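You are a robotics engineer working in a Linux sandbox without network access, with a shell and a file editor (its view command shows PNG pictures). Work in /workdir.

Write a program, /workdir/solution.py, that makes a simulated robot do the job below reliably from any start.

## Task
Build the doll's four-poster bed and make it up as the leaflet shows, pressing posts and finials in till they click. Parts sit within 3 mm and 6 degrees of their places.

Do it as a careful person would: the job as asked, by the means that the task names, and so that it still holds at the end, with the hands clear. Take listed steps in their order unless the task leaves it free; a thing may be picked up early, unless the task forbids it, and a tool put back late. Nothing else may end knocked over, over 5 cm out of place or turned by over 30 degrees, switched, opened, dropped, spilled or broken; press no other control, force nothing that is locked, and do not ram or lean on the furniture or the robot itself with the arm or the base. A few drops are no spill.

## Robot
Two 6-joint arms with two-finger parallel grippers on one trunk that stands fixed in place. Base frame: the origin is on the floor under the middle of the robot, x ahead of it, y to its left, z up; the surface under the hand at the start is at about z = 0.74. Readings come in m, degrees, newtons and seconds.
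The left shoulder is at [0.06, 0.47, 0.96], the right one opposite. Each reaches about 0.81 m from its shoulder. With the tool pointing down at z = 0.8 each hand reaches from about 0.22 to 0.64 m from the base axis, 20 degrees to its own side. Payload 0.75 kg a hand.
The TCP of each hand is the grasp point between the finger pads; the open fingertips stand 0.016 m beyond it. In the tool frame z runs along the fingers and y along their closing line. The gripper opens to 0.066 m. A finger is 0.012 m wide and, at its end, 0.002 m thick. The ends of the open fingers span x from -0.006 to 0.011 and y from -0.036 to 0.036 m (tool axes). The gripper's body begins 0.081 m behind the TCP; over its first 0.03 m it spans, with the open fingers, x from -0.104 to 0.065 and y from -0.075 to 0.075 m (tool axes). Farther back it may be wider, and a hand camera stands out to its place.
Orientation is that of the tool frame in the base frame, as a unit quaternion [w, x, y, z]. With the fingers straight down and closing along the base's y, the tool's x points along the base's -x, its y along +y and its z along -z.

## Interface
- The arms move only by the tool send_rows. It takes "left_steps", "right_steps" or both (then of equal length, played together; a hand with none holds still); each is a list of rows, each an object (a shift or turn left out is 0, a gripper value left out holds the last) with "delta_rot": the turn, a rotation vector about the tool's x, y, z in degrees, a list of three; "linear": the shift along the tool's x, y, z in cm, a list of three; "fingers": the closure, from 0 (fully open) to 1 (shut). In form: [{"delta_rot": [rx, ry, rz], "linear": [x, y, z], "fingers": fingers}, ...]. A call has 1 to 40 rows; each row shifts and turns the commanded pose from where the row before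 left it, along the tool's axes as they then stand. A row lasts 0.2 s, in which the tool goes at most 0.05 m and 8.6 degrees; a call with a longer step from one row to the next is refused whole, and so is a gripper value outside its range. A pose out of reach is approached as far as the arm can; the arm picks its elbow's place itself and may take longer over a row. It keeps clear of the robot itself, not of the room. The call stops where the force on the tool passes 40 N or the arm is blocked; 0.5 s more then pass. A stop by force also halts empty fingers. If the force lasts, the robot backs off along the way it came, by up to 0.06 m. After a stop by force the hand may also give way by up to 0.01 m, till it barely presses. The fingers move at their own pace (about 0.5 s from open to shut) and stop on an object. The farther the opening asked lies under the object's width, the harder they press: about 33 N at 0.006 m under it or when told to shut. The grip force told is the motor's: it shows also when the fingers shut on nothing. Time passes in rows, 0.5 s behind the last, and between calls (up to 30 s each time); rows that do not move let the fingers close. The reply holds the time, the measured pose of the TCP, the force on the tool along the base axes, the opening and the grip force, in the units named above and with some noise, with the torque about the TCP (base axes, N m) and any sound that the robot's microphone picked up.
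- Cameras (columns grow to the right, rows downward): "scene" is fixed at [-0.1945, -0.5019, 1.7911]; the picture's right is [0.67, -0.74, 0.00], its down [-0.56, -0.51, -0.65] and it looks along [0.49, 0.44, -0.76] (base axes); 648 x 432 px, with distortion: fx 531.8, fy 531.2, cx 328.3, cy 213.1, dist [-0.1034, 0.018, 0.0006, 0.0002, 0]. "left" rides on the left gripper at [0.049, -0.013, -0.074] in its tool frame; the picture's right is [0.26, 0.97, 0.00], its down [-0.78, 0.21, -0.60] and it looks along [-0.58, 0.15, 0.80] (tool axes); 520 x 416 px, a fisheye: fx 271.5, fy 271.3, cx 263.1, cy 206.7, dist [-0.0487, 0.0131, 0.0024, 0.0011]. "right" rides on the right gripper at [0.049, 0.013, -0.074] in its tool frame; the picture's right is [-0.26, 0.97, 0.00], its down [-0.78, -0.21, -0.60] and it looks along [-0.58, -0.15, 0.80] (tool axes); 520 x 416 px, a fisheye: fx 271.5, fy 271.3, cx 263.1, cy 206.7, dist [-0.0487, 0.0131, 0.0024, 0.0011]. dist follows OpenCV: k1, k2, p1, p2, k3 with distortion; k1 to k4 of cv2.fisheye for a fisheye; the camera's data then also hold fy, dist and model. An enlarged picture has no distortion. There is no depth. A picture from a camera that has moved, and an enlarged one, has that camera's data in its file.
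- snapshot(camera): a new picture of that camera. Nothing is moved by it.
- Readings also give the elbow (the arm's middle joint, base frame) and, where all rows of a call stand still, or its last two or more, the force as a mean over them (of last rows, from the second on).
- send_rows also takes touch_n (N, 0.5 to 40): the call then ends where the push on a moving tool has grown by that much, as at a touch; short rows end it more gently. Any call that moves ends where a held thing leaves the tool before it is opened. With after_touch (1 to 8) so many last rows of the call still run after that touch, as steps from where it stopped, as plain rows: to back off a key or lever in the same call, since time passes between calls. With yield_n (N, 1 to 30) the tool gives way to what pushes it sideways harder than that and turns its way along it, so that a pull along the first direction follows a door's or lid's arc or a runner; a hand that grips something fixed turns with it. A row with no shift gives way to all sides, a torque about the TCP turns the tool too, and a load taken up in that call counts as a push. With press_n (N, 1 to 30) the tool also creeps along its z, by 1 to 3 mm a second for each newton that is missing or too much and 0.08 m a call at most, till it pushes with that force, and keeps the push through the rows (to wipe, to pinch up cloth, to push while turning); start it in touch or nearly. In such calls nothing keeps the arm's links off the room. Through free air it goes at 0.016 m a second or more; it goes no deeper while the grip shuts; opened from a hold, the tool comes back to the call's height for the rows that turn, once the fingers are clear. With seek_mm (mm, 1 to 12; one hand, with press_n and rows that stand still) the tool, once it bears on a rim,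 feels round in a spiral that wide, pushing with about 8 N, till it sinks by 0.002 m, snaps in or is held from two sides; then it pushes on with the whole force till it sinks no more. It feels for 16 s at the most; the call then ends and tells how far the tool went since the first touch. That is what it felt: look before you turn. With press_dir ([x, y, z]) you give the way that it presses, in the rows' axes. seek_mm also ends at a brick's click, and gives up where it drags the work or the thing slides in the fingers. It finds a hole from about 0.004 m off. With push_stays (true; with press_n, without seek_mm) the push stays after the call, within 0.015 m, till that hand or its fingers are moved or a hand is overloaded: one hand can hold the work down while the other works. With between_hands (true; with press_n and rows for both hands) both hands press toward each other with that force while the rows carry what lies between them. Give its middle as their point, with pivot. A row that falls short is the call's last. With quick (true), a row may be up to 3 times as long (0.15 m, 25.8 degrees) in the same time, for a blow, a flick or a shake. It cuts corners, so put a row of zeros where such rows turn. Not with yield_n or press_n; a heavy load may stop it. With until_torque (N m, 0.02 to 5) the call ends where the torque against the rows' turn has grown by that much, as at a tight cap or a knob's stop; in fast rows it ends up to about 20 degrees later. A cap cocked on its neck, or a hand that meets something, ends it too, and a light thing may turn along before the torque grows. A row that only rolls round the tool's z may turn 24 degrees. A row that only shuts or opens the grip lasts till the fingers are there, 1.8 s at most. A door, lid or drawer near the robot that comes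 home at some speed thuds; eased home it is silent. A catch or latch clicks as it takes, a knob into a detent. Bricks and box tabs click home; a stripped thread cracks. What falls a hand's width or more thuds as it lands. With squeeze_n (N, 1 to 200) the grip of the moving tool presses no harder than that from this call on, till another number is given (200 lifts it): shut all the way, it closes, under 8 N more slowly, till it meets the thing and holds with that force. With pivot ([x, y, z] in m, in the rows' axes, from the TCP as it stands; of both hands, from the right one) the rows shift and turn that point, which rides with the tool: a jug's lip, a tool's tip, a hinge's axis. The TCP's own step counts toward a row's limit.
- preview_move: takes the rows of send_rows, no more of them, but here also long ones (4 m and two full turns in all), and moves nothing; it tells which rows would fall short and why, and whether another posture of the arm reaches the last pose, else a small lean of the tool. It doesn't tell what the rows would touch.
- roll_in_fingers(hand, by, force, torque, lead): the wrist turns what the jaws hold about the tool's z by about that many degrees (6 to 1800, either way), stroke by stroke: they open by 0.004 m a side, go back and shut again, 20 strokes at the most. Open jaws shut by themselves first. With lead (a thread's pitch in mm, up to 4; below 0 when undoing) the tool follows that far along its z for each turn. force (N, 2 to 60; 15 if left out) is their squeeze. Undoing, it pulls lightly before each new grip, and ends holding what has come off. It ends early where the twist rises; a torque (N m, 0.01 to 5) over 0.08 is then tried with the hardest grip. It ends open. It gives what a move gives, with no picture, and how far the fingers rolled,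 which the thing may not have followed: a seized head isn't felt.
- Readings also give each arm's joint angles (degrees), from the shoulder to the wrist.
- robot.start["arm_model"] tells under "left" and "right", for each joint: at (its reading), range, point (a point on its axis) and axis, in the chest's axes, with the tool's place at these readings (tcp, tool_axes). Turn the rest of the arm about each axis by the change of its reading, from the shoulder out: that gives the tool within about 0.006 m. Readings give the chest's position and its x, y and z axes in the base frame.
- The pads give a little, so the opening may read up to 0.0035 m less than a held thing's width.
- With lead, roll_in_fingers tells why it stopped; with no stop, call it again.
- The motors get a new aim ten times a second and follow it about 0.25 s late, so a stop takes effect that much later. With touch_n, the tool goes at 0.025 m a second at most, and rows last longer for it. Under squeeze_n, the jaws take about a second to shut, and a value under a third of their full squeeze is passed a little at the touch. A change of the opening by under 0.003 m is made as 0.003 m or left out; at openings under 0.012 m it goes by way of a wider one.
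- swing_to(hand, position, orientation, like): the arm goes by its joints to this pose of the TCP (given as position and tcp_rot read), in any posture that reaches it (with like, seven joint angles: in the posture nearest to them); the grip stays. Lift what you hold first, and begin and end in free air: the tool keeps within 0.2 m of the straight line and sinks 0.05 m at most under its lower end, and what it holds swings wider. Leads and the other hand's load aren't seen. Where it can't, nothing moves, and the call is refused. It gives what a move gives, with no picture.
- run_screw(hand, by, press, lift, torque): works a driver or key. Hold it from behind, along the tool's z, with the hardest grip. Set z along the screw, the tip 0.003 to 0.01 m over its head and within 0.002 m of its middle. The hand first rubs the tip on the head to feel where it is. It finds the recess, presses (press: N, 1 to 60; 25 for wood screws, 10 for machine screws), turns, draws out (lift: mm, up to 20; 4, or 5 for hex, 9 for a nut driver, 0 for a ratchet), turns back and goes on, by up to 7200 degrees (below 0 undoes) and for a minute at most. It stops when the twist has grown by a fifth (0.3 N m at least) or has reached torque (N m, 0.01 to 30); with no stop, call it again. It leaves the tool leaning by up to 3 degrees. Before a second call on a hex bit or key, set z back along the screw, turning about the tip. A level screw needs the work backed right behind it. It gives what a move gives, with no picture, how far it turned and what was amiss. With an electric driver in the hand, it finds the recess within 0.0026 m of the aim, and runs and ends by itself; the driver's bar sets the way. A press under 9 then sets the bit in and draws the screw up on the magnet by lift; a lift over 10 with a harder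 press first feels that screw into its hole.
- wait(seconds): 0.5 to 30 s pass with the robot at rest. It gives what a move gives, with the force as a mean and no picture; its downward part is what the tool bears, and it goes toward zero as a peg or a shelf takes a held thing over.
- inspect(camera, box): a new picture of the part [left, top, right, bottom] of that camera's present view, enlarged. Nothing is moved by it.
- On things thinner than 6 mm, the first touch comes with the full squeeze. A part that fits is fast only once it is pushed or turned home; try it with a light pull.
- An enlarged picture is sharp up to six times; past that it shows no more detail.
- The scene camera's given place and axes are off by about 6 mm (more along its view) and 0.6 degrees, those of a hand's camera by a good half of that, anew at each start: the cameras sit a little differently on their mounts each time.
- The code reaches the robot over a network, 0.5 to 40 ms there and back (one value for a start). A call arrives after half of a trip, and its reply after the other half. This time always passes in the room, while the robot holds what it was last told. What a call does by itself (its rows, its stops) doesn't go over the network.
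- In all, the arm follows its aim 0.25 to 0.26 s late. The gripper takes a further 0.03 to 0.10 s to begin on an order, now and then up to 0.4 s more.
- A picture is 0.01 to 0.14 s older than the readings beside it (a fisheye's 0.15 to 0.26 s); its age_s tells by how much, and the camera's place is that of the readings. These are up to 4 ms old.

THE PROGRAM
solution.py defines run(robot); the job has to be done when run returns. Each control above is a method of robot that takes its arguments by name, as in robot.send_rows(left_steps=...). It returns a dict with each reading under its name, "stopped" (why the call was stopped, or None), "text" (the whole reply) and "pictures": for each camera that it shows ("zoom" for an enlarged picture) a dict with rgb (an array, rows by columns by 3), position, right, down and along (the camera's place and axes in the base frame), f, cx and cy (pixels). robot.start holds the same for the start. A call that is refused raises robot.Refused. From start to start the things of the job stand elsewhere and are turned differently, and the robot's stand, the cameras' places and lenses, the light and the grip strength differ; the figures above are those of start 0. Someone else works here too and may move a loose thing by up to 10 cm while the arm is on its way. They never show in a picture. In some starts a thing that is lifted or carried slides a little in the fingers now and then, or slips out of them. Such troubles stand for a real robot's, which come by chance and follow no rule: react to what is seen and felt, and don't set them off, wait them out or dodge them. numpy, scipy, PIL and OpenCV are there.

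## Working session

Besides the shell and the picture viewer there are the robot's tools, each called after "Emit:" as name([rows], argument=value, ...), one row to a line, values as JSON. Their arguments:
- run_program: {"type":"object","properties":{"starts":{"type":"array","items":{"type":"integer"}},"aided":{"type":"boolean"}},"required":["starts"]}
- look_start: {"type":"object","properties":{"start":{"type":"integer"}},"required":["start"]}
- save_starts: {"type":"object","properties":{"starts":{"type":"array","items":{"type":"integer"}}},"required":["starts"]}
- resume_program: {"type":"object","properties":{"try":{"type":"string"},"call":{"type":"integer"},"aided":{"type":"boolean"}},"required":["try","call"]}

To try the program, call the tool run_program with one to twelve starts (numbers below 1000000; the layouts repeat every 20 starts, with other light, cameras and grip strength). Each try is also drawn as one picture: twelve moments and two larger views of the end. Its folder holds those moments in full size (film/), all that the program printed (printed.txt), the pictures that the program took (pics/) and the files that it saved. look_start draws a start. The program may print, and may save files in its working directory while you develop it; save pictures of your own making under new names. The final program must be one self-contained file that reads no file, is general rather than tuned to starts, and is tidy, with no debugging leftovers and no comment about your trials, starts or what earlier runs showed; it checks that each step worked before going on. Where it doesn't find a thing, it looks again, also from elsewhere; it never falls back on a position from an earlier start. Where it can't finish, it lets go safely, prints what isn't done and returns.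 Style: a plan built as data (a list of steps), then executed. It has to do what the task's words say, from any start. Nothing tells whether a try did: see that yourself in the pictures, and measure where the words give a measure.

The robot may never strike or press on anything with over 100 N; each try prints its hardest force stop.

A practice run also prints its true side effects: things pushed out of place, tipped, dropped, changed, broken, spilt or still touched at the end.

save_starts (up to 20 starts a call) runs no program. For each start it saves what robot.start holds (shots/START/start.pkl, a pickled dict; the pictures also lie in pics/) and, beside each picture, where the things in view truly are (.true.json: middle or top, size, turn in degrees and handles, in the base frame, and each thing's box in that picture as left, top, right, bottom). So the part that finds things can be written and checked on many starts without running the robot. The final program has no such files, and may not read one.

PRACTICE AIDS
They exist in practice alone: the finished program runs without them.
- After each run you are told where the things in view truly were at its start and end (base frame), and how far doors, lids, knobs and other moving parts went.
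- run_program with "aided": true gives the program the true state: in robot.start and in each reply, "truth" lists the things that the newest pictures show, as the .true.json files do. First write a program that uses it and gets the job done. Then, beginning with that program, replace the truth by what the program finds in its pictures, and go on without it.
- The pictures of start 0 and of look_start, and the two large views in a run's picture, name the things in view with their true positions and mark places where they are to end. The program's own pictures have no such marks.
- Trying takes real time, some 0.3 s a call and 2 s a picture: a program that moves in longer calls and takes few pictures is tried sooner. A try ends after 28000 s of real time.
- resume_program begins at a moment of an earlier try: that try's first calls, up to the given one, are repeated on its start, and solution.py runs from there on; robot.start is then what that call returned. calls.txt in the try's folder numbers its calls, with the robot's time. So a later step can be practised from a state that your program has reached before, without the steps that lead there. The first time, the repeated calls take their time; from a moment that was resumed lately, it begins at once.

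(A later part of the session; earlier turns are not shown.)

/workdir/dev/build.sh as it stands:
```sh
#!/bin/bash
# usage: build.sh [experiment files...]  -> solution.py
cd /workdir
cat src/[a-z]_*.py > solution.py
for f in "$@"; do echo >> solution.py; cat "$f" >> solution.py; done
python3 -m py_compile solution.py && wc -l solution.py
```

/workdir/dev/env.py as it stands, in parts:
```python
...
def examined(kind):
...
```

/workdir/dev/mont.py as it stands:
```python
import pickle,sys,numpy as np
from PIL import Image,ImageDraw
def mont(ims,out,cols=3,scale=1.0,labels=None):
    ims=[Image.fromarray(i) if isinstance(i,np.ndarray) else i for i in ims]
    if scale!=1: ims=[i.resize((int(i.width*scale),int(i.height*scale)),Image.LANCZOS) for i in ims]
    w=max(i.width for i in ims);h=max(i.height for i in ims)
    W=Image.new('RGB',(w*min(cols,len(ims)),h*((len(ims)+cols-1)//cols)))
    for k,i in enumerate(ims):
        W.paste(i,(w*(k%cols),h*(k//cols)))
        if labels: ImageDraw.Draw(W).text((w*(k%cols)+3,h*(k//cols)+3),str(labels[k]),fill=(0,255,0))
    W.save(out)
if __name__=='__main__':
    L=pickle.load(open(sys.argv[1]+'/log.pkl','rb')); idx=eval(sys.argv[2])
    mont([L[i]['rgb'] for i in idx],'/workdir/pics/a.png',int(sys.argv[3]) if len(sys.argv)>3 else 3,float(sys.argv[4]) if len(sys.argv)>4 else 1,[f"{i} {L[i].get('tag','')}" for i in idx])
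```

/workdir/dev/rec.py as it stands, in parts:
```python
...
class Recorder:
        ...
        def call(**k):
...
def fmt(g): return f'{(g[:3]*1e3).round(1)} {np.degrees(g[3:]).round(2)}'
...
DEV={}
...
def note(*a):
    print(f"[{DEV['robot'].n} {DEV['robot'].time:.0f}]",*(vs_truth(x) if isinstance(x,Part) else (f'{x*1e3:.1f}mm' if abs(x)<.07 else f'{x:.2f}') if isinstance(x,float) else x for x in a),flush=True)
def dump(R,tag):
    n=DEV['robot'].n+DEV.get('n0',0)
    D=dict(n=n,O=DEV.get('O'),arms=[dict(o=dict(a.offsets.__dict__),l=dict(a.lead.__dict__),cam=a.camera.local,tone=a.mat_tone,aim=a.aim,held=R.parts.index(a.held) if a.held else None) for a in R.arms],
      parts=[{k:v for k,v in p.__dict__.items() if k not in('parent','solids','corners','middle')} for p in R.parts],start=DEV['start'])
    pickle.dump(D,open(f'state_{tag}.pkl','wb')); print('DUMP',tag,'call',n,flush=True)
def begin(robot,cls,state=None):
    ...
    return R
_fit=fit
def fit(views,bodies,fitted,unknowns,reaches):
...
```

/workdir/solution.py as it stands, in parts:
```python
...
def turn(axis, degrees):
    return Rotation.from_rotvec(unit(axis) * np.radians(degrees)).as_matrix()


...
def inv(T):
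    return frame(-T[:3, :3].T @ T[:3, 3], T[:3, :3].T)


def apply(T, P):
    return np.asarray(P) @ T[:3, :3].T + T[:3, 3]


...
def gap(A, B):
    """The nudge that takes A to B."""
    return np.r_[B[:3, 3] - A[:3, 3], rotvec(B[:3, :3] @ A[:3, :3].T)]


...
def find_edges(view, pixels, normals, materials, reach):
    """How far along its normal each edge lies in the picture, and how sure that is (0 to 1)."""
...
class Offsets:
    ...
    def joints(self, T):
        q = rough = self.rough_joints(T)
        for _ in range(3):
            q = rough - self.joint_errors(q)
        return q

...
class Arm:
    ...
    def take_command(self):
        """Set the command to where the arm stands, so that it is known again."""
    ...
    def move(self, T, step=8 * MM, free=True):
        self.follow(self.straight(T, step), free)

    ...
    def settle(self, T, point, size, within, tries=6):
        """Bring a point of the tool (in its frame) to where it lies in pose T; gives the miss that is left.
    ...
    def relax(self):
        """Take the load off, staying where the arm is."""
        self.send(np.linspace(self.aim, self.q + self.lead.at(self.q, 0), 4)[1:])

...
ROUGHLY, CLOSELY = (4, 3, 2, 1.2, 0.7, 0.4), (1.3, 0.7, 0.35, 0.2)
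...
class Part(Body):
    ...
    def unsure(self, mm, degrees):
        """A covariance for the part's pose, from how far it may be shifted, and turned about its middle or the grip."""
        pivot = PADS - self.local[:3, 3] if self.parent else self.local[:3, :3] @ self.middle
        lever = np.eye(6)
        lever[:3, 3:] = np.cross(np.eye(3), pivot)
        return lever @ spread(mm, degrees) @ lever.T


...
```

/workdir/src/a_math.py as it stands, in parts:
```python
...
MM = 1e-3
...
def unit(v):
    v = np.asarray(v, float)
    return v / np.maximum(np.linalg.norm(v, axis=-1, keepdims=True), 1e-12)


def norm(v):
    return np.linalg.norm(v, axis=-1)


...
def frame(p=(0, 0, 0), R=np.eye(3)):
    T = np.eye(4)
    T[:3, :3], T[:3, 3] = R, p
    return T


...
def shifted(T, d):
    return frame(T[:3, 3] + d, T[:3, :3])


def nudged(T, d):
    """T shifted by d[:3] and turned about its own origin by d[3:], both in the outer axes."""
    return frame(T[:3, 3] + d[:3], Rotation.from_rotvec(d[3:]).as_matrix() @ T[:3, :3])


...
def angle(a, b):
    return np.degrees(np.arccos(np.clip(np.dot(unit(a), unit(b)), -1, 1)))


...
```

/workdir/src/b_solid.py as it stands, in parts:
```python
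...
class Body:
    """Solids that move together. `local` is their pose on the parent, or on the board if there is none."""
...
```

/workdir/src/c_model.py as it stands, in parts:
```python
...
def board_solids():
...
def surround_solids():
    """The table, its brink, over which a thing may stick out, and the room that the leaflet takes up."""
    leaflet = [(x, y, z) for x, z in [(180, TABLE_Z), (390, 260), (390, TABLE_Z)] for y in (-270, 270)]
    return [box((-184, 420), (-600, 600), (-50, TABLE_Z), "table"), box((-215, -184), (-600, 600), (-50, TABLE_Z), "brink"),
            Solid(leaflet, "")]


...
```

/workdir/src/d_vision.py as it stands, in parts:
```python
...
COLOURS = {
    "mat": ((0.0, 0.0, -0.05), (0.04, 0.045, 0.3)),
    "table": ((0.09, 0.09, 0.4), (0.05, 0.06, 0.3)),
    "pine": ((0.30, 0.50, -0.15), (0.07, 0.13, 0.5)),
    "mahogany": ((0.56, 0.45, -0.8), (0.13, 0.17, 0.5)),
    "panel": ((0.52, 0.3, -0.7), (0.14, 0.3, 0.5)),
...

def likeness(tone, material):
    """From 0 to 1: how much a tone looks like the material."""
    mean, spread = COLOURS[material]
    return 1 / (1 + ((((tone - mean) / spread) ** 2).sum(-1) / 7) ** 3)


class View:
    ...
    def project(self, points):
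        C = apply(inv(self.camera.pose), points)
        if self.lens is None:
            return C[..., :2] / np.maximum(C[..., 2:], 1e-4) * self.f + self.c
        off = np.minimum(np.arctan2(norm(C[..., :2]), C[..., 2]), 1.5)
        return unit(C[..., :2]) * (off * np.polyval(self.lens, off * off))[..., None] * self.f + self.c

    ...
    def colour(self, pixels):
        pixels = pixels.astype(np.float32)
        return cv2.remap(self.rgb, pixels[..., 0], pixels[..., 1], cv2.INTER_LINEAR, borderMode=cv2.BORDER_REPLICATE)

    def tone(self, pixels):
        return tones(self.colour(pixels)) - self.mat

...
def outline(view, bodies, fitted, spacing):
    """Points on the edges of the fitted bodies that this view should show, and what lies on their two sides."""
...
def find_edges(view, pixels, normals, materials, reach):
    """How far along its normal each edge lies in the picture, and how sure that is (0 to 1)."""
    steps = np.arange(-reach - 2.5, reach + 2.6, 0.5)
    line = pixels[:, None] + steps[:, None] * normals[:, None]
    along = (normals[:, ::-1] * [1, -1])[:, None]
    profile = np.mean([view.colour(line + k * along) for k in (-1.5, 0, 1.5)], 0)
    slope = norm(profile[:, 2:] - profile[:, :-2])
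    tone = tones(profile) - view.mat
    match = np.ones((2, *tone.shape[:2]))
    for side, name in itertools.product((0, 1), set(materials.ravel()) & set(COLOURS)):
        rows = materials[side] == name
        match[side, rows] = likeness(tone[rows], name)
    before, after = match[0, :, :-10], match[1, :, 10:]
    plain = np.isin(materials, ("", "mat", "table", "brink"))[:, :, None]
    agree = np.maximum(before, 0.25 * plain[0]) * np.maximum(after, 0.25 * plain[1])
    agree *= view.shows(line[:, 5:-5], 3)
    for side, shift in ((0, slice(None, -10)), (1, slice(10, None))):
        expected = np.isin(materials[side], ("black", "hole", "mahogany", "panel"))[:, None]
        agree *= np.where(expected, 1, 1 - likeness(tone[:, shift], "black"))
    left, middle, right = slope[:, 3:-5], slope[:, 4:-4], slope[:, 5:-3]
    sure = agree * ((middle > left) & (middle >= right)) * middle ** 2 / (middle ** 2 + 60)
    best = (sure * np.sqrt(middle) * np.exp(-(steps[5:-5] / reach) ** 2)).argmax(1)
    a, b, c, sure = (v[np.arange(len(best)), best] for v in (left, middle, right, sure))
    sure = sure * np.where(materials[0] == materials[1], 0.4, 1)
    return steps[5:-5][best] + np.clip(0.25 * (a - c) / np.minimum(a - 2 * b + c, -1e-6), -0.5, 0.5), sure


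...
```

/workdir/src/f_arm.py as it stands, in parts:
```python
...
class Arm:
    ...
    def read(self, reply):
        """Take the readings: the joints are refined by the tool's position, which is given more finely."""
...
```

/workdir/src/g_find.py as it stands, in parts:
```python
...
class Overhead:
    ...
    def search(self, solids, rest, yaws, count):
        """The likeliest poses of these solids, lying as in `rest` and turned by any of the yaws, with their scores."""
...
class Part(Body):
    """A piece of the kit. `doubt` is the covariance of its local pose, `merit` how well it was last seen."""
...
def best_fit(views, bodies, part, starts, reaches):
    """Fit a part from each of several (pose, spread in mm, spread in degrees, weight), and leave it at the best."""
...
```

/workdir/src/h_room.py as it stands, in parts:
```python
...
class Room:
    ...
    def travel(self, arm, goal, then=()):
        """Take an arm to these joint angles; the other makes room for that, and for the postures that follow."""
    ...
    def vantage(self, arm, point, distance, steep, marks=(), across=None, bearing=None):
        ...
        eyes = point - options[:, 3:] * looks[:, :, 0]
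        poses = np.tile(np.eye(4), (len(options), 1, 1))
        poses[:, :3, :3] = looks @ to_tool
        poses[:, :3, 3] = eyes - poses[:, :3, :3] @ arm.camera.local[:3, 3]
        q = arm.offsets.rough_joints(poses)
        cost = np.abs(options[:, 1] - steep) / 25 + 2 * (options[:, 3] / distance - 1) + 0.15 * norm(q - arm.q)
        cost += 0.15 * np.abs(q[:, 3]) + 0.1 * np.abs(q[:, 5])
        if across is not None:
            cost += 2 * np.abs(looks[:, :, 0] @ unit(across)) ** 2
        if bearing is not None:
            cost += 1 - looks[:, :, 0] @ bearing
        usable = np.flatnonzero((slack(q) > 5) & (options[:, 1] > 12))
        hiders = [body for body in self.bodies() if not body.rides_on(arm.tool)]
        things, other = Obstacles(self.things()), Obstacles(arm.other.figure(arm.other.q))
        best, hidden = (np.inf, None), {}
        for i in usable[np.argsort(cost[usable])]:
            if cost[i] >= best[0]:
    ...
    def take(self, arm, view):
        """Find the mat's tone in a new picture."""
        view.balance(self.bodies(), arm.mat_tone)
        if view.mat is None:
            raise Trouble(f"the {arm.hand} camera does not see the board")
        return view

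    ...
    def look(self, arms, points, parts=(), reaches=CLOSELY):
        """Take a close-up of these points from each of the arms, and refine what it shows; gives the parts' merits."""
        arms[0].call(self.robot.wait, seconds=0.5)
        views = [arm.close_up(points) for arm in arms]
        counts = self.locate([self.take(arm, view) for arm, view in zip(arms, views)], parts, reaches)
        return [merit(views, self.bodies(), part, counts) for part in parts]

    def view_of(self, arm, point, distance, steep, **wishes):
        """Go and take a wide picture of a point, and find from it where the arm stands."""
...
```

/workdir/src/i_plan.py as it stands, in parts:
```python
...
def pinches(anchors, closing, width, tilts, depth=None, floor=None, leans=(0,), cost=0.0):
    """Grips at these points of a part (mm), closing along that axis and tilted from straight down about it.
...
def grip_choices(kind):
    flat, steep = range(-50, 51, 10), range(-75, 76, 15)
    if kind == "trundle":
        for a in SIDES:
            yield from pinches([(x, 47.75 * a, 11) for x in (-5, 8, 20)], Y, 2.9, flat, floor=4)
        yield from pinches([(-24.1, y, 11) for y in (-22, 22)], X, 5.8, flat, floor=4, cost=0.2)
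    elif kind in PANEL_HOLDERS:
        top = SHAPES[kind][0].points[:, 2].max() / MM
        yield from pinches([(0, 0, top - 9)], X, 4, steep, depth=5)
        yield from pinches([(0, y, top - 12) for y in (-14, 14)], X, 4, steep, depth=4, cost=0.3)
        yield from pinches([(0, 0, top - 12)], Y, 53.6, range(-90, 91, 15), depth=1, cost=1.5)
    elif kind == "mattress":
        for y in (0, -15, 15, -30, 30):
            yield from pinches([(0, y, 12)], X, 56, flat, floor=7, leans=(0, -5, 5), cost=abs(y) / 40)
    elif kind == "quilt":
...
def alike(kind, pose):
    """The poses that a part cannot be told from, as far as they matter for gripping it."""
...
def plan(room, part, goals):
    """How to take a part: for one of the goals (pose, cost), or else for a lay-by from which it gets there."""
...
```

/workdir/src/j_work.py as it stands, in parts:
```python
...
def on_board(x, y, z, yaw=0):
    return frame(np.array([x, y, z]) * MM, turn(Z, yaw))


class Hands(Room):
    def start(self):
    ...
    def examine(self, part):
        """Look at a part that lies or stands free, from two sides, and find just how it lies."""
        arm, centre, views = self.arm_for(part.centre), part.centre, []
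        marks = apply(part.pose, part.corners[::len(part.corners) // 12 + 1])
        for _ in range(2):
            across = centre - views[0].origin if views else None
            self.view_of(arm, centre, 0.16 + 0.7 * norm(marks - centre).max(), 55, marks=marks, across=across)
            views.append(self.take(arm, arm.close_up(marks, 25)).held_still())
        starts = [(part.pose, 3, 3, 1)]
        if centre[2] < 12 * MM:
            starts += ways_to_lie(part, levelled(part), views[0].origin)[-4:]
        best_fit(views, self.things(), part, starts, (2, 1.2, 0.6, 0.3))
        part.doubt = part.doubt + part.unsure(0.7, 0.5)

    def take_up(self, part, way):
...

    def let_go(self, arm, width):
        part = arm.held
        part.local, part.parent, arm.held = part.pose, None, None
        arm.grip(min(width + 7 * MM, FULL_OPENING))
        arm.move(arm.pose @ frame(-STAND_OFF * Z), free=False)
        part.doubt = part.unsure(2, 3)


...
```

View /tmp/a.png

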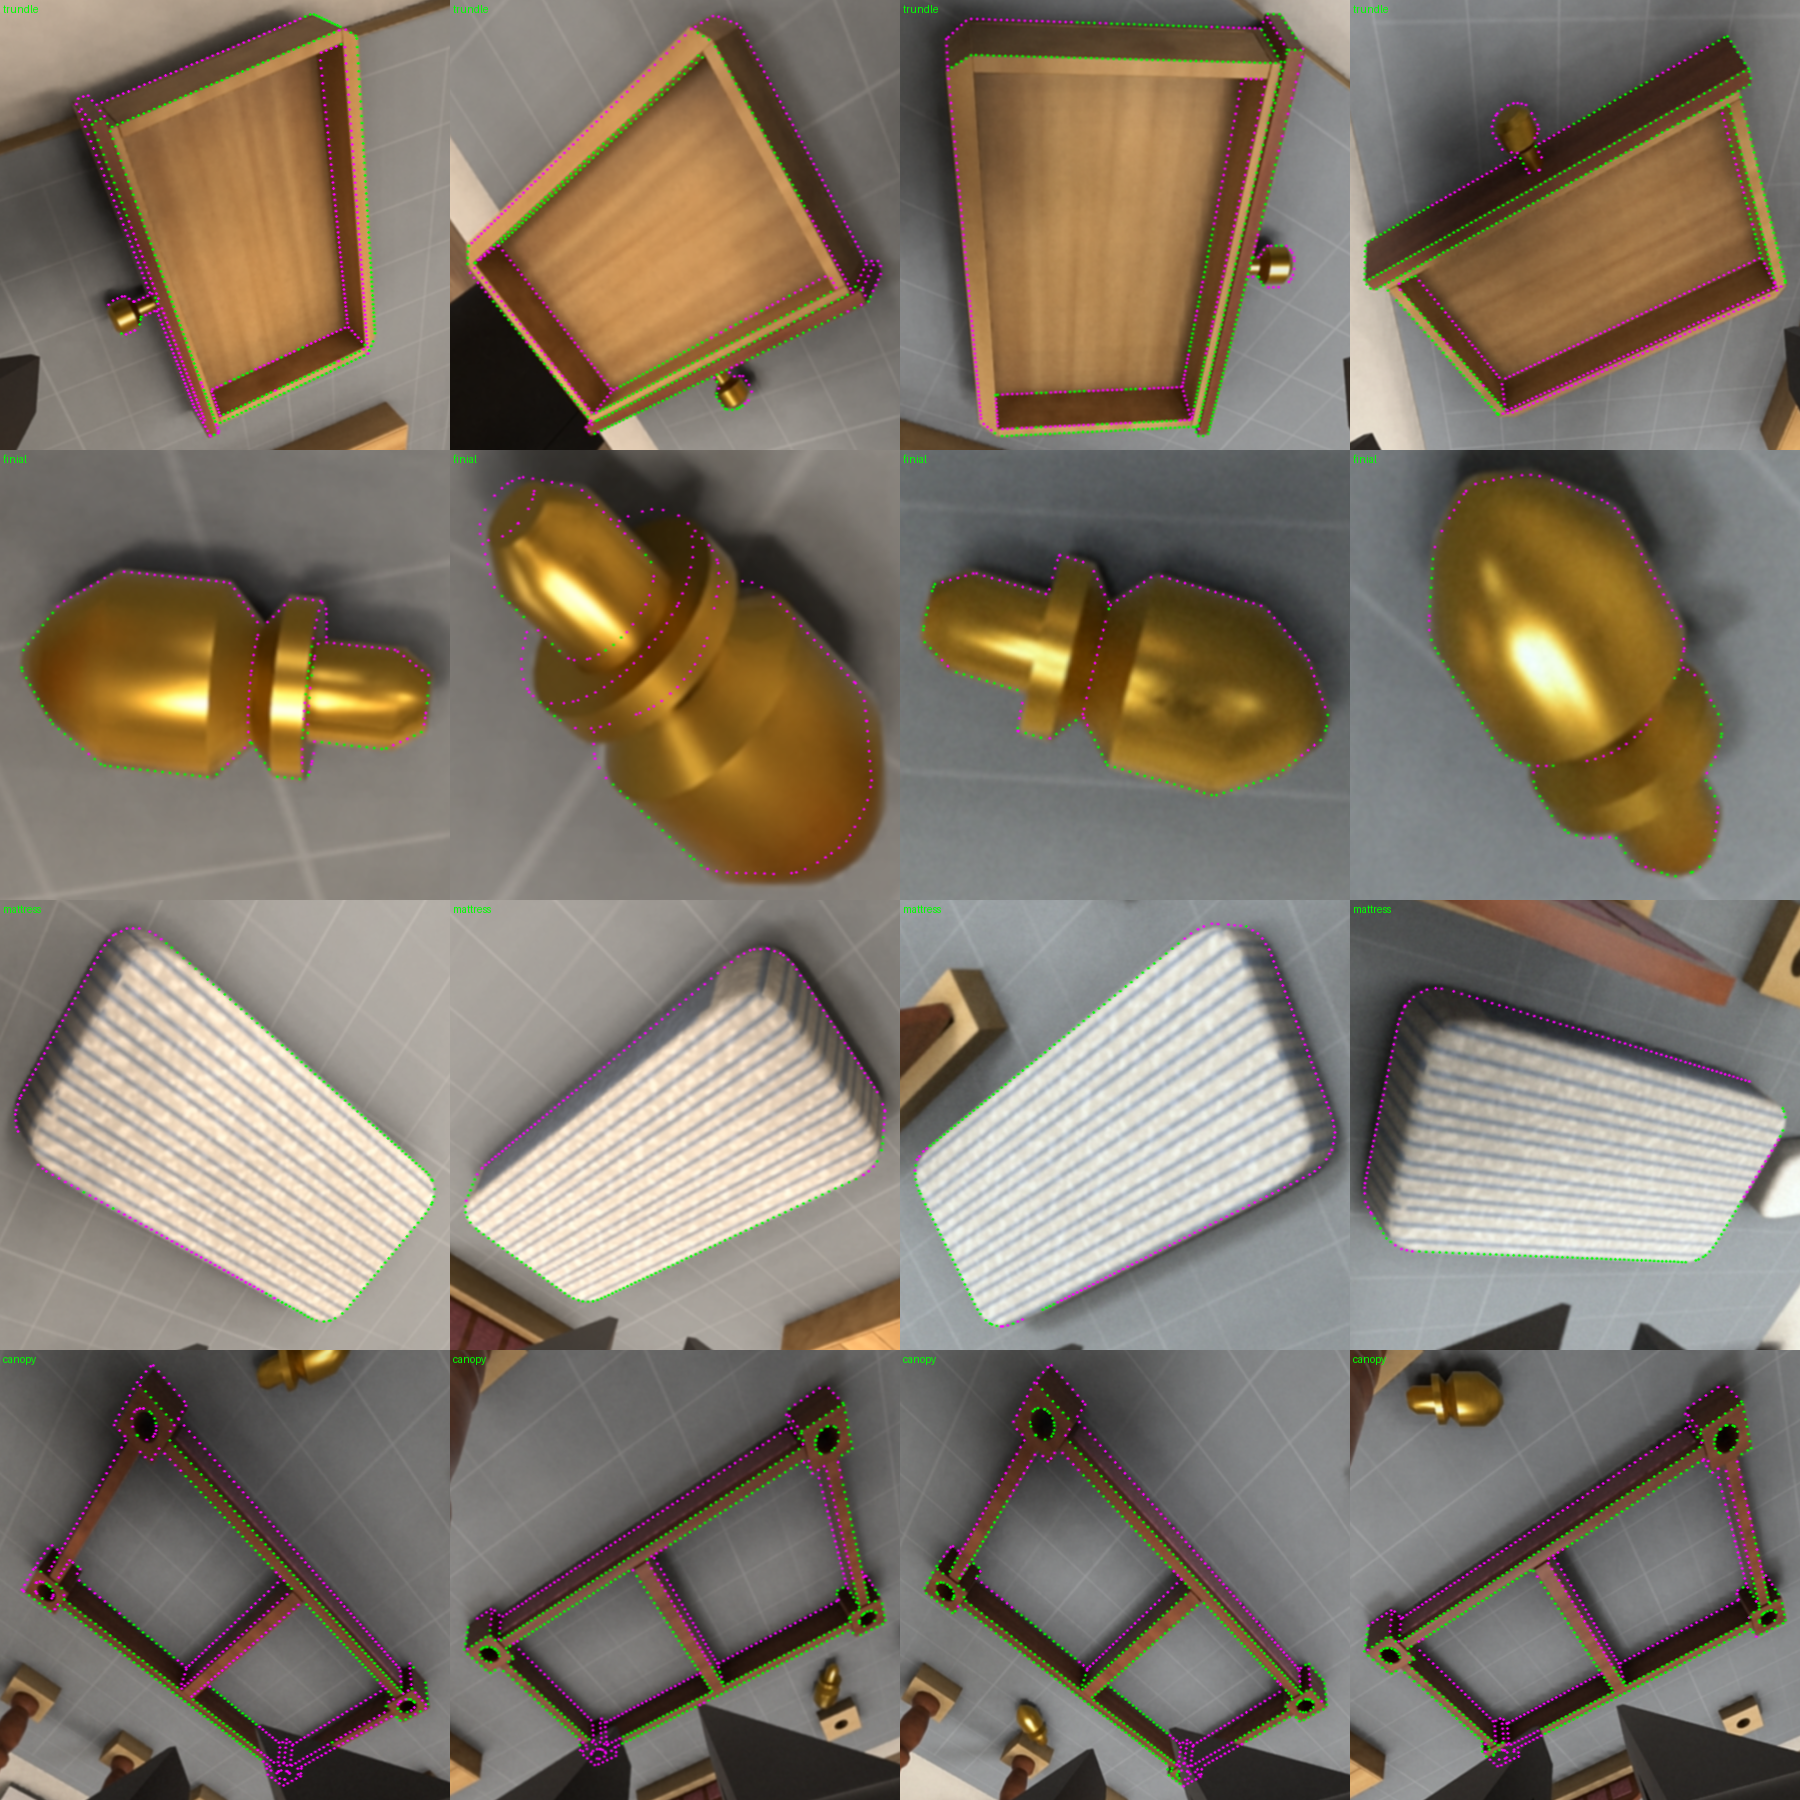

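```bash
cd /workdir; export OMP_NUM_THREADS=1 OPENBLAS_NUM_THREADS=1; cat > dev/edgetest.py <<'E'
exec(open('/workdir/dev/env.py').read())
import re
B=[Body(board_solids()),Body(surround_solids())]; rng=np.random.default_rng(0)
for kind in ['trundle','headboard','mattress','pillow','quilt','post','canopy','finial']:
  s=kind[:4]
  for pose,V,txt in examined(kind)[:2]:
    c=np.array([float(x) for x in re.search(r'true \[(.*?)\]',txt).group(1).split()])
    p=Part(kind,pose); best_fit(V,B,p,[(pose,2,2,1)],(1.2,.6,.3,.2)); P=p.pose; m=p.merit; e=p.centre*1e3-c; tl=angle(P[:3,2],Z); conv=[]
    for k in range(4):
        S=frame(p.centre)@nudged(np.eye(4),np.r_[rng.normal(size=3)*2e-3,rng.normal(size=3)*.06])@frame(-p.centre)@P
        q=Part(kind,S); best_fit(V[k%2:k%2+1] if k<2 else V,B,q,[(S,2,4,1)],(2,1.2,.6,.3)); conv.append(norm(q.centre-p.centre)*1e3)
    S=shifted(P,.3*np.ptp(p.corners,axis=0).max()*unit([1,1,0])+.01*unit([1,1,0])); q=Part(kind,S); best_fit(V,B,q,[(S,2,2,1)],(1.2,.6,.3,.2))
    s+=f' | {m:.2f}/{q.merit:.2f} {e.round(1)} {tl:.1f} {np.round(conv,1)}'
  print(s)
E
python3 dev/edgetest.py > /tmp/e0.txt & sleep 3; python3 - <<'E'
p='/workdir/src/d_vision.py'; s=open(p).read()
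s=s.replace('''def likeness(tone, material):
    """From 0 to 1: how much a tone looks like the material."""
    mean, spread = COLOURS[material]
    return 1 / (1 + ((((tone - mean) / spread) ** 2).sum(-1) / 7) ** 3)
''','''def likeness(tone, material, shade=0):
    """From 0 to 1: how much a tone looks like the material, which may lie in so deep a shade."""
    mean, spread = COLOURS[material]
    off = tone - mean
    dimmed = np.clip(-off[..., 2:], 0, shade)
    return 1 / (1 + ((((off + dimmed * Z) / spread / (1 + 0.6 * dimmed)) ** 2).sum(-1) / 7) ** 3)
''')
s=s.replace("match[side, rows] = likeness(tone[rows], name)","match[side, rows] = likeness(tone[rows], name, 0.8)")
s=s.replace('''1 - likeness(tone[:, shift], "black"))''','''1 - 0.6 * likeness(tone[:, shift], "black"))''')
open(p,'w').write(s)
E
python3 dev/edgetest.py > /tmp/e1.txt; wait; cat /tmp/e0.txt; echo; cat /tmp/e1.txt
```

```text
trun | 0.48/0.00 [-0.3  0.   0.6] 1.4 [1.5 1.2 1.7 0.1] | 0.53/0.03 [-0.7 -0.2  0.4] 0.3 [0.5 0.6 0.2 0.2]
head | 0.78/0.02 [ 0.3 -0.2  0.9] 0.6 [3.  1.1 0.  0.1] | 0.72/0.02 [0.2 0.1 1.1] 1.0 [0.9 2.4 0.1 0.1]
matt | 0.50/0.35 [ 0.  -0.1  1. ] 0.2 [3.4 0.9 0.7 0.2] | 0.41/0.31 [-0.2  0.2  1.3] 0.1 [2.5 1.  1.  2.8]
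pill | 0.39/0.06 [ 0.  -0.2 -0.2] 20.1 [4.9 0.6 0.5 1.4] | 0.38/0.01 [-0.1 -0.1  1.1] 0.7 [3.9 2.3 0.  0.2]
quil | 0.45/0.02 [0.2 0.2 1. ] 0.5 [1.9 0.1 0.1 0.1] | 0.41/0.03 [-0.2 -1.   1.1] 0.3 [1.  0.7 0.1 0.2]
post | 0.69/0.01 [-1.1  1.2  2.8] 0.6 [1.1 2.8 0.2 3.4] | 0.69/0.03 [-0.1  0.   0.3] 0.2 [1.3 5.8 0.4 3.1]
cano | 0.41/0.00 [-0.2  0.   0.8] 0.3 [1.  0.1 0.3 0. ] | 0.49/0.01 [ 0.  -0.2  1. ] 0.1 [0.3 0.3 0.  0.1]
fini | 0.28/0.02 [-0.6 -0.   0.6] 90.3 [3.6 1.1 3.7 0.1] | 0.49/0.00 [-0.4  0.1  0.9] 90.1 [4.6 1.4 1.9 0.1]

trun | 0.63/0.00 [-0.4  0.1  0.8] 0.4 [1.1 0.9 0.2 0.2] | 0.65/0.04 [-0.7 -0.2  0.4] 0.3 [0.8 0.3 0.1 0.1]
head | 0.78/0.02 [ 0.3 -0.2  0.9] 0.6 [3.1 1.1 0.  0.1] | 0.78/0.03 [0.2 0.1 1.1] 1.1 [0.6 2.2 0.1 0.1]
matt | 0.67/0.34 [ 0.2 -0.1  1. ] 0.2 [2.2 1.2 0.9 0. ] | 0.52/0.32 [-0.2  0.2  1.3] 0.1 [1.4 1.8 0.7 1.2]
pill | 0.66/0.06 [ 0.  -0.2 -0.3] 19.9 [3.  1.5 0.1 0.1] | 0.53/0.03 [-0.1 -0.   1.1] 0.8 [3.3 1.7 0.  0.2]
quil | 0.59/0.03 [0.1 0.2 1. ] 0.6 [1.4 0.2 0.  0.1] | 0.46/0.04 [-0.3 -0.9  1. ] 0.6 [0.8 0.5 0.1 0.1]
post | 0.68/0.01 [-1.1  1.2  2.9] 0.6 [1.1 2.5 0.1 3.3] | 0.69/0.02 [-0.1  0.   0.3] 0.2 [2.4 5.2 0.4 2.9]
cano | 0.48/0.00 [-0.2  0.   0.8] 0.3 [1.  0.1 0.8 0. ] | 0.59/0.01 [ 0.  -0.3  1. ] 0.1 [0.3 0.2 0.  0. ]
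fini | 0.41/0.02 [-0.6 -0.   0.5] 90.2 [1.2 1.7 3.  0.1] | 0.71/0.00 [-0.4  0.1  0.8] 90.4 [4.  0.5 0.1 0.1]
```

```bash
cd /workdir; export OMP_NUM_THREADS=1 OPENBLAS_NUM_THREADS=1; cat > dev/a2.py <<'E'
exec(open('/workdir/dev/env.py').read())
ims=[]
for pose,V,txt in examined('post')[:2]:
    for v in V:
        c=np.array([.095,-.165,0]); side=unit(np.cross(c-v.origin,Z))
        gx,gz=np.meshgrid(np.arange(-14,14,1/8),np.arange(126,4,-1/8))
        im=v.colour(v.project(c+(gx[...,None]*side+gz[...,None]*Z)*MM)); im=np.clip(im*1.5,0,255).astype(np.uint8)
        im2=im.copy(); p=Part('post',frame(c)); P,u,n,m,o=outline(v,[Body(board_solids()),p],[p],2)
        d=P-v.origin; nrm=np.cross(side,Z); t=((c-v.origin)@nrm)/(d@nrm); Q=(v.origin+d*t[:,None]-c)*1e3
        for q in Q: cv2.circle(im2,(int((q@side+14)*8),int((126-q[2])*8)),1,(0,255,0),-1)
        ims+=[im,im2]; print(angle(c+.06*Z-v.origin,-Z))
cv2.imwrite('/tmp/a.png',np.hstack(ims)[...,::-1])
E
python3 dev/a2.py
```

```text
35.227879604688255
34.73257107772303
35.31957140964076
55.46763459264379
```

View /tmp/a.png

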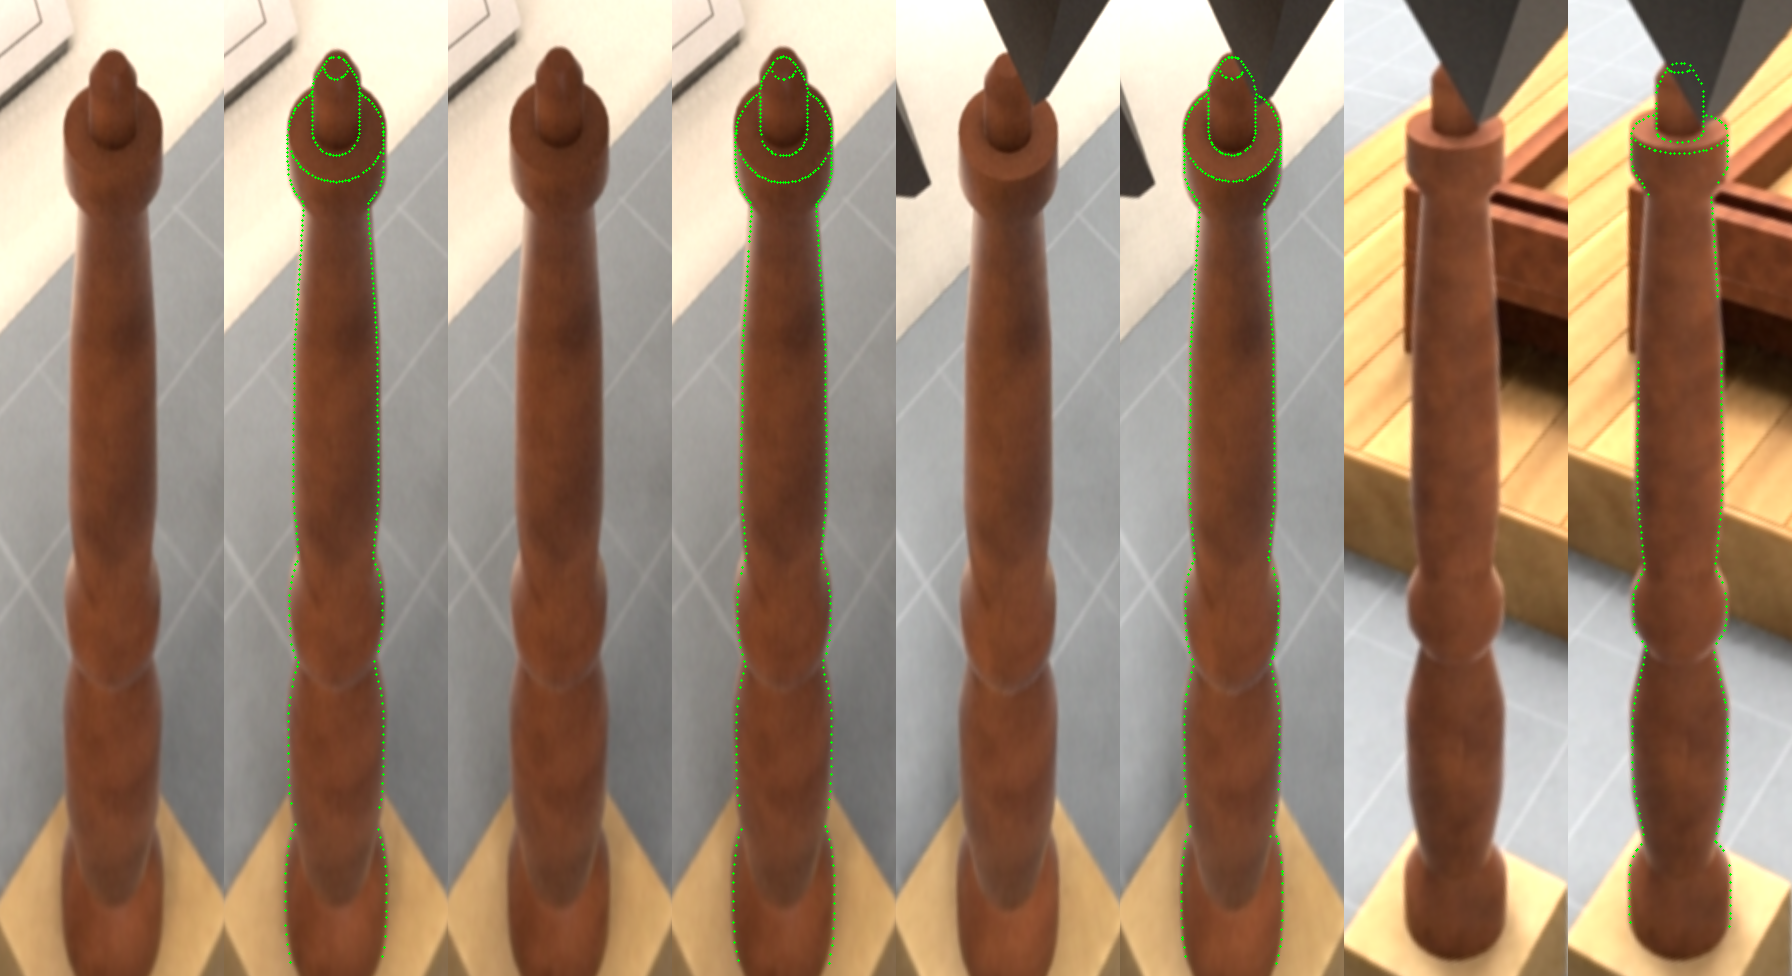

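```bash
cd /workdir; export OMP_NUM_THREADS=1 OPENBLAS_NUM_THREADS=1; python3 - <<'E'
p='/workdir/src/i_plan.py'; s=open(p).read()
s=s.replace('''        yield from pinches([(-24.1, y, 11) for y in (-22, 22)], X, 5.8, flat, floor=4, cost=0.2)
''','''        yield from pinches([(-37.3, 0, 9.3)], Y, 10, flat, floor=2)
''')
open(p,'w').write(s)
p='/workdir/src/j_work.py'; s=open(p).read()
s=s.replace('''        starts = [(part.pose, 3, 3, 1)]
''','''        starts = [(part.pose, (3, 3, 1), 3, 1)]
''').replace("across = centre - views[0].origin if views else None","across = (centre - views[0].origin) * [1, 1, 0] * 2 if views else None").replace(".max(), 55, marks",".max(), 48, marks")
s=s.replace('''    def let_go(self''','''    def hover(self, arm, pose, then):
        """Carry the held part to this pose, on its way to that one."""
        tool = inv(arm.held.local)
        self.travel(arm, arm.offsets.joints(pose @ tool), [arm.offsets.joints(then @ tool)])

    def watch(self, arm, marks, across=None):
        """Bring the other arm's camera to see these points from another side."""
        centre = marks.mean(0)
        across = (centre - arm.camera.pose[:3, 3]) * [1, 1, 0] if across is None else across
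        self.view_of(arm.other, centre, 0.16 + 0.7 * norm(marks - centre).max(), 35, marks=marks, across=across)

    def align(self, arm, pose, marks, size, within):
        """Hold the part's origin at this pose, as both cameras see it; a turn counts as the shift at this size."""
        part, weights = arm.held, np.array([1, 1, 0.4, size, size, size])
        for _ in range(4):
            arm.settle(pose @ inv(part.local), part.local[:3, 3], size, 0.7 * within)
            part.doubt = part.doubt + part.unsure(0.3, 0.5)
            seen, = self.look(self.arms if arm is self.arms[0] else self.arms[::-1], marks, [part])
            off = gap(part.pose, pose)
            note("align", seen, fmt(off), part)
            if norm(weights * off) < within:
                return

    def let_go(self''')
open(p,'w').write(s)
p='/workdir/src/h_room.py'; s=open(p).read()
s=s.replace("cost += 2 * np.abs(looks[:, :, 0] @ unit(across)) ** 2","cost += 2.5 * (unit(looks[:, :, 0] * [1, 1, 0]) @ unit(across)) ** 2")
open(p,'w').write(s)
p='/workdir/dev/rec.py'; s=open(p).read()
a=s.index('_fit=fit')
s=s[:a]+'''def sketch(views,bodies,fitted):
    if 'robot' not in DEV or not DEV.get('draw',True): return
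    ims=[]
    for v in views:
        im=v.rgb.astype(np.uint8).copy(); P,u,n,m,o=outline(v,bodies,fitted,7)
        if len(P):
            off,s=find_edges(v,u,n,m,4)
            for j,x in enumerate(u): cv2.circle(im,tuple((x*16).astype(int)),14,(0,255,0) if abs(off[j])<1.6 and s[j]>.12 else (255,0,255),-1,cv2.LINE_AA,4)
        ims.append(cv2.resize(im,(520,520)))
    cv2.imwrite(f"fit_{DEV['robot'].n+DEV.get('n0',0):04d}.jpg",np.hstack(ims)[...,::-1])
_fit,_best_fit=fit,best_fit
def fit(views,bodies,fitted,unknowns,reaches):
    r=_fit(views,bodies,fitted,unknowns,reaches)
    if len(unknowns)>1: sketch(views,bodies,fitted)
    return r
def best_fit(views,bodies,part,starts,reaches):
    _best_fit(views,bodies,part,starts,reaches)
    if reaches!=(1.5,1,.6,.35): sketch(views,[b for b in bodies if b is not part]+[part],[part])
def force(a): return np.round(DEV['robot'].last[a.hand+'_ft_force'],1)
'''
s=s.replace('''print(f"[{DEV['robot'].n} {''','''print(f"[{DEV['robot'].n+DEV.get('n0',0)} {''')
open(p,'w').write(s)
E
cat > dev/x3.py <<'E'
def goals(kind,G):
    L=[(g,0) for g in alike(kind,G)]
    if kind in('mattress','quilt','pillow'):
        e=apply(G,[-.028 if kind!='pillow' else -.022,0,0])
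        L=[(frame(e+MM*Z,turn(Y,-t))@frame(-e)@g,t/10) for g,_ in L for t in(0,4,8,12,16,20)]
    return L
def fetch(R,p,G):
    for _ in range(3):
        R.examine(p); note('examined',float(p.merit),p)
        w,final=plan(R,p,goals(p.kind,G)); note('plan',w.arm.hand,float(w.cost),final,'tilt',round(angle(w.take[:3,2],-Z)),round(angle(w.leave[:3,2],-Z)))
        R.take_up(p,w); a=w.arm
        if final: return w
        R.hover(a,shifted(w.goal,15*MM*Z),w.goal); R.look([a],apply(p.pose,p.corners),[p])
        a.move(shifted(w.goal,-1*MM*Z)@inv(p.local),free=False); R.let_go(a,w.width)
def to(a,pose,tag,step=4*MM):
    a.move(pose@inv(a.held.local),step,free=False); note(tag,fmt(gap(pose,a.held.pose)),force(a))
def run(robot):
    R=begin(robot,Hands); R.start(); dump(R,'survey')
    P={p.kind:p for p in R.parts}
    p=P['trundle']; G=on_board(63.4,0,17.6); w=fetch(R,p,G); a=w.arm; A=shifted(G,-72*MM*X)
    R.hover(a,shifted(A,12*MM*Z),G); note('hover',*R.look([a],np.r_[apply(p.pose,p.corners),apply(G,p.corners)],[p]),p)
    to(a,shifted(A,3*MM*Z),'low'); a.settle(shifted(A,2*MM*Z)@inv(p.local),p.local[:3,3],.05,1.2*MM,3)
    to(a,A,'down'); to(a,shifted(G,-35*MM*X),'half',6*MM); to(a,shifted(G,4*MM*X),'home',6*MM); a.relax(); R.let_go(a,w.width)
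    note('trundle',*R.look([a],apply(p.pose,p.corners),[p]),p); p.placed=True; dump(R,'trundle')
    for kind,y in(('headboard',68),('footboard',-68)):
        p=P[kind]; G=on_board(75,y,49.2,90); w=fetch(R,p,G); a=w.arm; G=w.goal
        R.hover(a,shifted(G,14*MM*Z),G); marks=apply(G,np.array([[0,-30,0],[0,30,0],[0,-27,30],[0,27,30],[0,0,0]])*MM)
        R.watch(a,marks); p.doubt=p.unsure((1.5,.4,1.5),(2,4,1.5)); note('hover',*R.look([a,a.other],marks,[p],ROUGHLY[2:]),p)
        to(a,shifted(G,3*MM*Z),'low'); R.align(a,shifted(G,2.5*MM*Z),marks,.027,.6*MM); dump(R,kind+'_aligned')
        to(a,shifted(G,-3*MM*Z),'enter',2*MM); note('look',*R.look([a,a.other],marks,[p]),p)
        if p.pose[2,3]>47.7*MM:
            d=a.pose[:3,:3].T@-Z
            r=a.call(R.robot.send_rows,**{a.hand+'_steps':[{},{}]},press_n=8,seek_mm=3,press_dir=d.tolist()); note('seek',fmt(gap(G,p.pose)),force(a)); a.take_command()
        else:
            to(a,shifted(G,-15*MM*Z),'seat',3*MM); a.relax()
        p.doubt=p.unsure(1,2); note('look',*R.look([a,a.other],marks,[p]),p)
        R.let_go(a,w.width); note(kind,*R.look([a,a.other],marks,[p]),p); p.placed=True; dump(R,kind)
E
dev/build.sh dev/rec.py dev/x3.py; python3 -m pyflakes solution.py 2>/dev/null | head
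```

```text
1689 solution.py
```

Emit:
run_program(starts=[41,44], aided=true)

```text
start 41: the program crashed; ended at 123 s after 56 calls; force stops 0; side effects: bed trundle is still touched; picture: runs/023_start41/film.png
truly, at the start (base frame, m): linen trundle middle [0.334, 0.065, 0.758], turned 4.0 degrees; headboard middle [0.34, 0.205, 0.777], turned -90.0 degrees; footboard middle [0.34, -0.165, 0.766], turned -90.0 degrees; striped mattress middle [0.449, 0.213, 0.758], turned -5.0 degrees; patchwork quilt middle [0.573, 0.326, 0.753], turned -23.0 degrees; bed pillow middle [0.283, 0.302, 0.753], turned -65.0 degrees; canopy frame middle [0.44, -0.21, 0.757], turned -90.0 degrees; bed post middle [0.545, -0.145, 0.808], turned -90.0 degrees; bed post middle [0.545, -0.203, 0.808], turned -90.0 degrees; bed post middle [0.545, -0.261, 0.808], turned -90.0 degrees; bed post middle [0.545, -0.319, 0.808], turned -90.0 degrees; brass finial middle [0.56, 0.161, 0.755], turned 71.0 degrees; brass finial middle [0.278, 0.154, 0.746], turned 175.0 degrees; brass finial middle [0.367, -0.296, 0.755], turned 178.0 degrees; brass finial middle [0.363, -0.258, 0.755], turned -26.0 degrees; grey project board middle [0.45, 0.02, 0.751], turned -90.0 degrees
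truly, at the end (base frame, m): linen trundle middle [0.291, -0.469, 1.022], turned 86.0 degrees; headboard middle [0.34, 0.205, 0.777], turned -90.0 degrees; footboard middle [0.34, -0.165, 0.766], turned -90.0 degrees; striped mattress middle [0.449, 0.213, 0.758], turned -5.0 degrees; patchwork quilt middle [0.573, 0.326, 0.753], turned -23.0 degrees; bed pillow middle [0.283, 0.302, 0.753], turned -65.0 degrees; canopy frame middle [0.44, -0.21, 0.757], turned -90.0 degrees; bed post middle [0.545, -0.145, 0.808], turned -90.0 degrees; bed post middle [0.545, -0.203, 0.808], turned -90.0 degrees; bed post middle [0.545, -0.261, 0.808], turned -90.0 degrees; bed post middle [0.545, -0.319, 0.808], turned -90.0 degrees; brass finial middle [0.56, 0.161, 0.755], turned 71.0 degrees; brass finial middle [0.278, 0.154, 0.746], turned 175.0 degrees; brass finial middle [0.367, -0.296, 0.755], turned 178.0 degrees; brass finial middle [0.363, -0.258, 0.755], turned -26.0 degrees
DUMP survey call 36
[42 92] examined 0.57 trundle@[-116.6   45.2    8.9] yaw94.1 tilt1.6 (true [-116   45    9] 94 0)
[42 92] plan right 2.14 True tilt 32 30
[47 108] seen 0.59 trundle@[-116.6   45.2    9.1] yaw94.3 tilt1.6 (true [-116   45    9] 94 0)
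[50 110] seen 0.54 trundle@[-116.5   45.2    9.2] yaw94.3 tilt1.6 (true [-116   45    9] 94 0)
[52 113] gripped 0.9mm 7.7mm 10.0mm
[55 115] in hand 0.43 trundle@[-116.2   45.8   32.6] yaw95.3 tilt1.2 (true [-116   44   32] 95 1)
Traceback (most recent call last):
  File "solution.py", line 1673, in run
    R.hover(a,shifted(A,12*MM*Z),G); note('hover',*R.look([a],np.r_[apply(p.pose,p.corners),apply(G,p.corners)],[p]),p)
    ~~~~~~~^^^^^^^^^^^^^^^^^^^^^^^^
  File "solution.py", line 1548, in hover
    self.travel(arm, arm.offsets.joints(pose @ tool), [arm.offsets.joints(then @ tool)])
    ~~~~~~~~~~~^^^^^^^^^^^^^^^^^^^^^^^^^^^^^^^^^^^^^^^^^^^^^^^^^^^^^^^^^^^^^^^^^^^^^^^^^
  File "solution.py", line 1137, in travel
    self.drive(arm, corners)
    ~~~~~~~~~~^^^^^^^^^^^^^^
  File "solution.py", line 1141, in drive
    raise Trouble(f"the {arm.hand} arm has no free way")
<run_path>.Trouble: the right arm has no free way

start 44: the program crashed; ended at 112 s after 55 calls; force stops 0; side effects: bed trundle is still touched; picture: runs/023_start44/film.png
truly, at the start (base frame, m): linen trundle middle [0.403, 0.048, 0.758], turned -170.0 degrees; headboard middle [0.39, 0.205, 0.777], turned -90.0 degrees; footboard middle [0.39, -0.165, 0.766], turned -90.0 degrees; striped mattress middle [0.47, 0.225, 0.758], turned -90.0 degrees; patchwork quilt middle [0.663, 0.311, 0.753], turned 14.0 degrees; bed pillow middle [0.338, 0.256, 0.755], turned -111.0 degrees; canopy frame middle [0.49, -0.21, 0.757], turned -90.0 degrees; bed post middle [0.595, -0.145, 0.808], turned -90.0 degrees; bed post middle [0.595, -0.203, 0.808], turned -90.0 degrees; bed post middle [0.595, -0.261, 0.808], turned -90.0 degrees; bed post middle [0.595, -0.319, 0.808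], turned -90.0 degrees; brass finial middle [0.415, 0.403, 0.755], turned 115.0 degrees; brass finial middle [0.535, 0.343, 0.755], turned 0.0 degrees; brass finial middle [0.377, -0.118, 0.755], turned -149.0 degrees; brass finial middle [0.409, -0.248, 0.755], turned -103.0 degrees; grey project board middle [0.5, 0.02, 0.751], turned -90.0 degrees
truly, at the end (base frame, m): linen trundle middle [0.357, 0.474, 1.035], turned -87.0 degrees; headboard middle [0.39, 0.205, 0.777], turned -90.0 degrees; footboard middle [0.39, -0.165, 0.766], turned -90.0 degrees; striped mattress middle [0.47, 0.225, 0.758], turned -90.0 degrees; patchwork quilt middle [0.663, 0.311, 0.753], turned 14.0 degrees; bed pillow middle [0.338, 0.256, 0.755], turned -111.0 degrees; canopy frame middle [0.49, -0.21, 0.757], turned -90.0 degrees; bed post middle [0.595, -0.145, 0.808], turned -90.0 degrees; bed post middle [0.595, -0.203, 0.808], turned -90.0 degrees; bed post middle [0.595, -0.261, 0.808], turned -90.0 degrees; bed post middle [0.595, -0.319, 0.808], turned -90.0 degrees; brass finial middle [0.415, 0.403, 0.755], turned 93.0 degrees; brass finial middle [0.535, 0.343, 0.755], turned -15.0 degrees; brass finial middle [0.377, -0.118, 0.755], turned -139.0 degrees; brass finial middle [0.409, -0.248, 0.755], turned -83.0 degrees
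DUMP survey call 36
[42 89] examined 0.72 trundle@[-97.   28.7   9. ] yaw-79.7 tilt0.3 (true [-97  28   9] -80 0)
[42 89] plan left 3.17 True tilt 30 30
[46 98] seen 0.78 trundle@[-97.3  29.1   9.4] yaw-79.6 tilt0.3 (true [-97  28   9] -80 0)
[49 100] seen 0.76 trundle@[-97.4  29.1   9.4] yaw-79.7 tilt0.4 (true [-97  28   9] -80 0)
[51 103] gripped 0.9mm 7.7mm 10.0mm
[54 106] in hand 0.71 trundle@[-96.6  29.4  34. ] yaw-78.2 tilt1.1 (true [-97  28  34] -80 0)
Traceback (most recent call last):
  File "solution.py", line 1673, in run
    R.hover(a,shifted(A,12*MM*Z),G); note('hover',*R.look([a],np.r_[apply(p.pose,p.corners),apply(G,p.corners)],[p]),p)
    ~~~~~~~^^^^^^^^^^^^^^^^^^^^^^^^
  File "solution.py", line 1548, in hover
    self.travel(arm, arm.offsets.joints(pose @ tool), [arm.offsets.joints(then @ tool)])
    ~~~~~~~~~~~^^^^^^^^^^^^^^^^^^^^^^^^^^^^^^^^^^^^^^^^^^^^^^^^^^^^^^^^^^^^^^^^^^^^^^^^^
  File "solution.py", line 1137, in travel
    self.drive(arm, corners)
    ~~~~~~~~~~^^^^^^^^^^^^^^
  File "solution.py", line 1141, in drive
    raise Trouble(f"the {arm.hand} arm has no free way")
<run_path>.Trouble: the left arm has no free way
```

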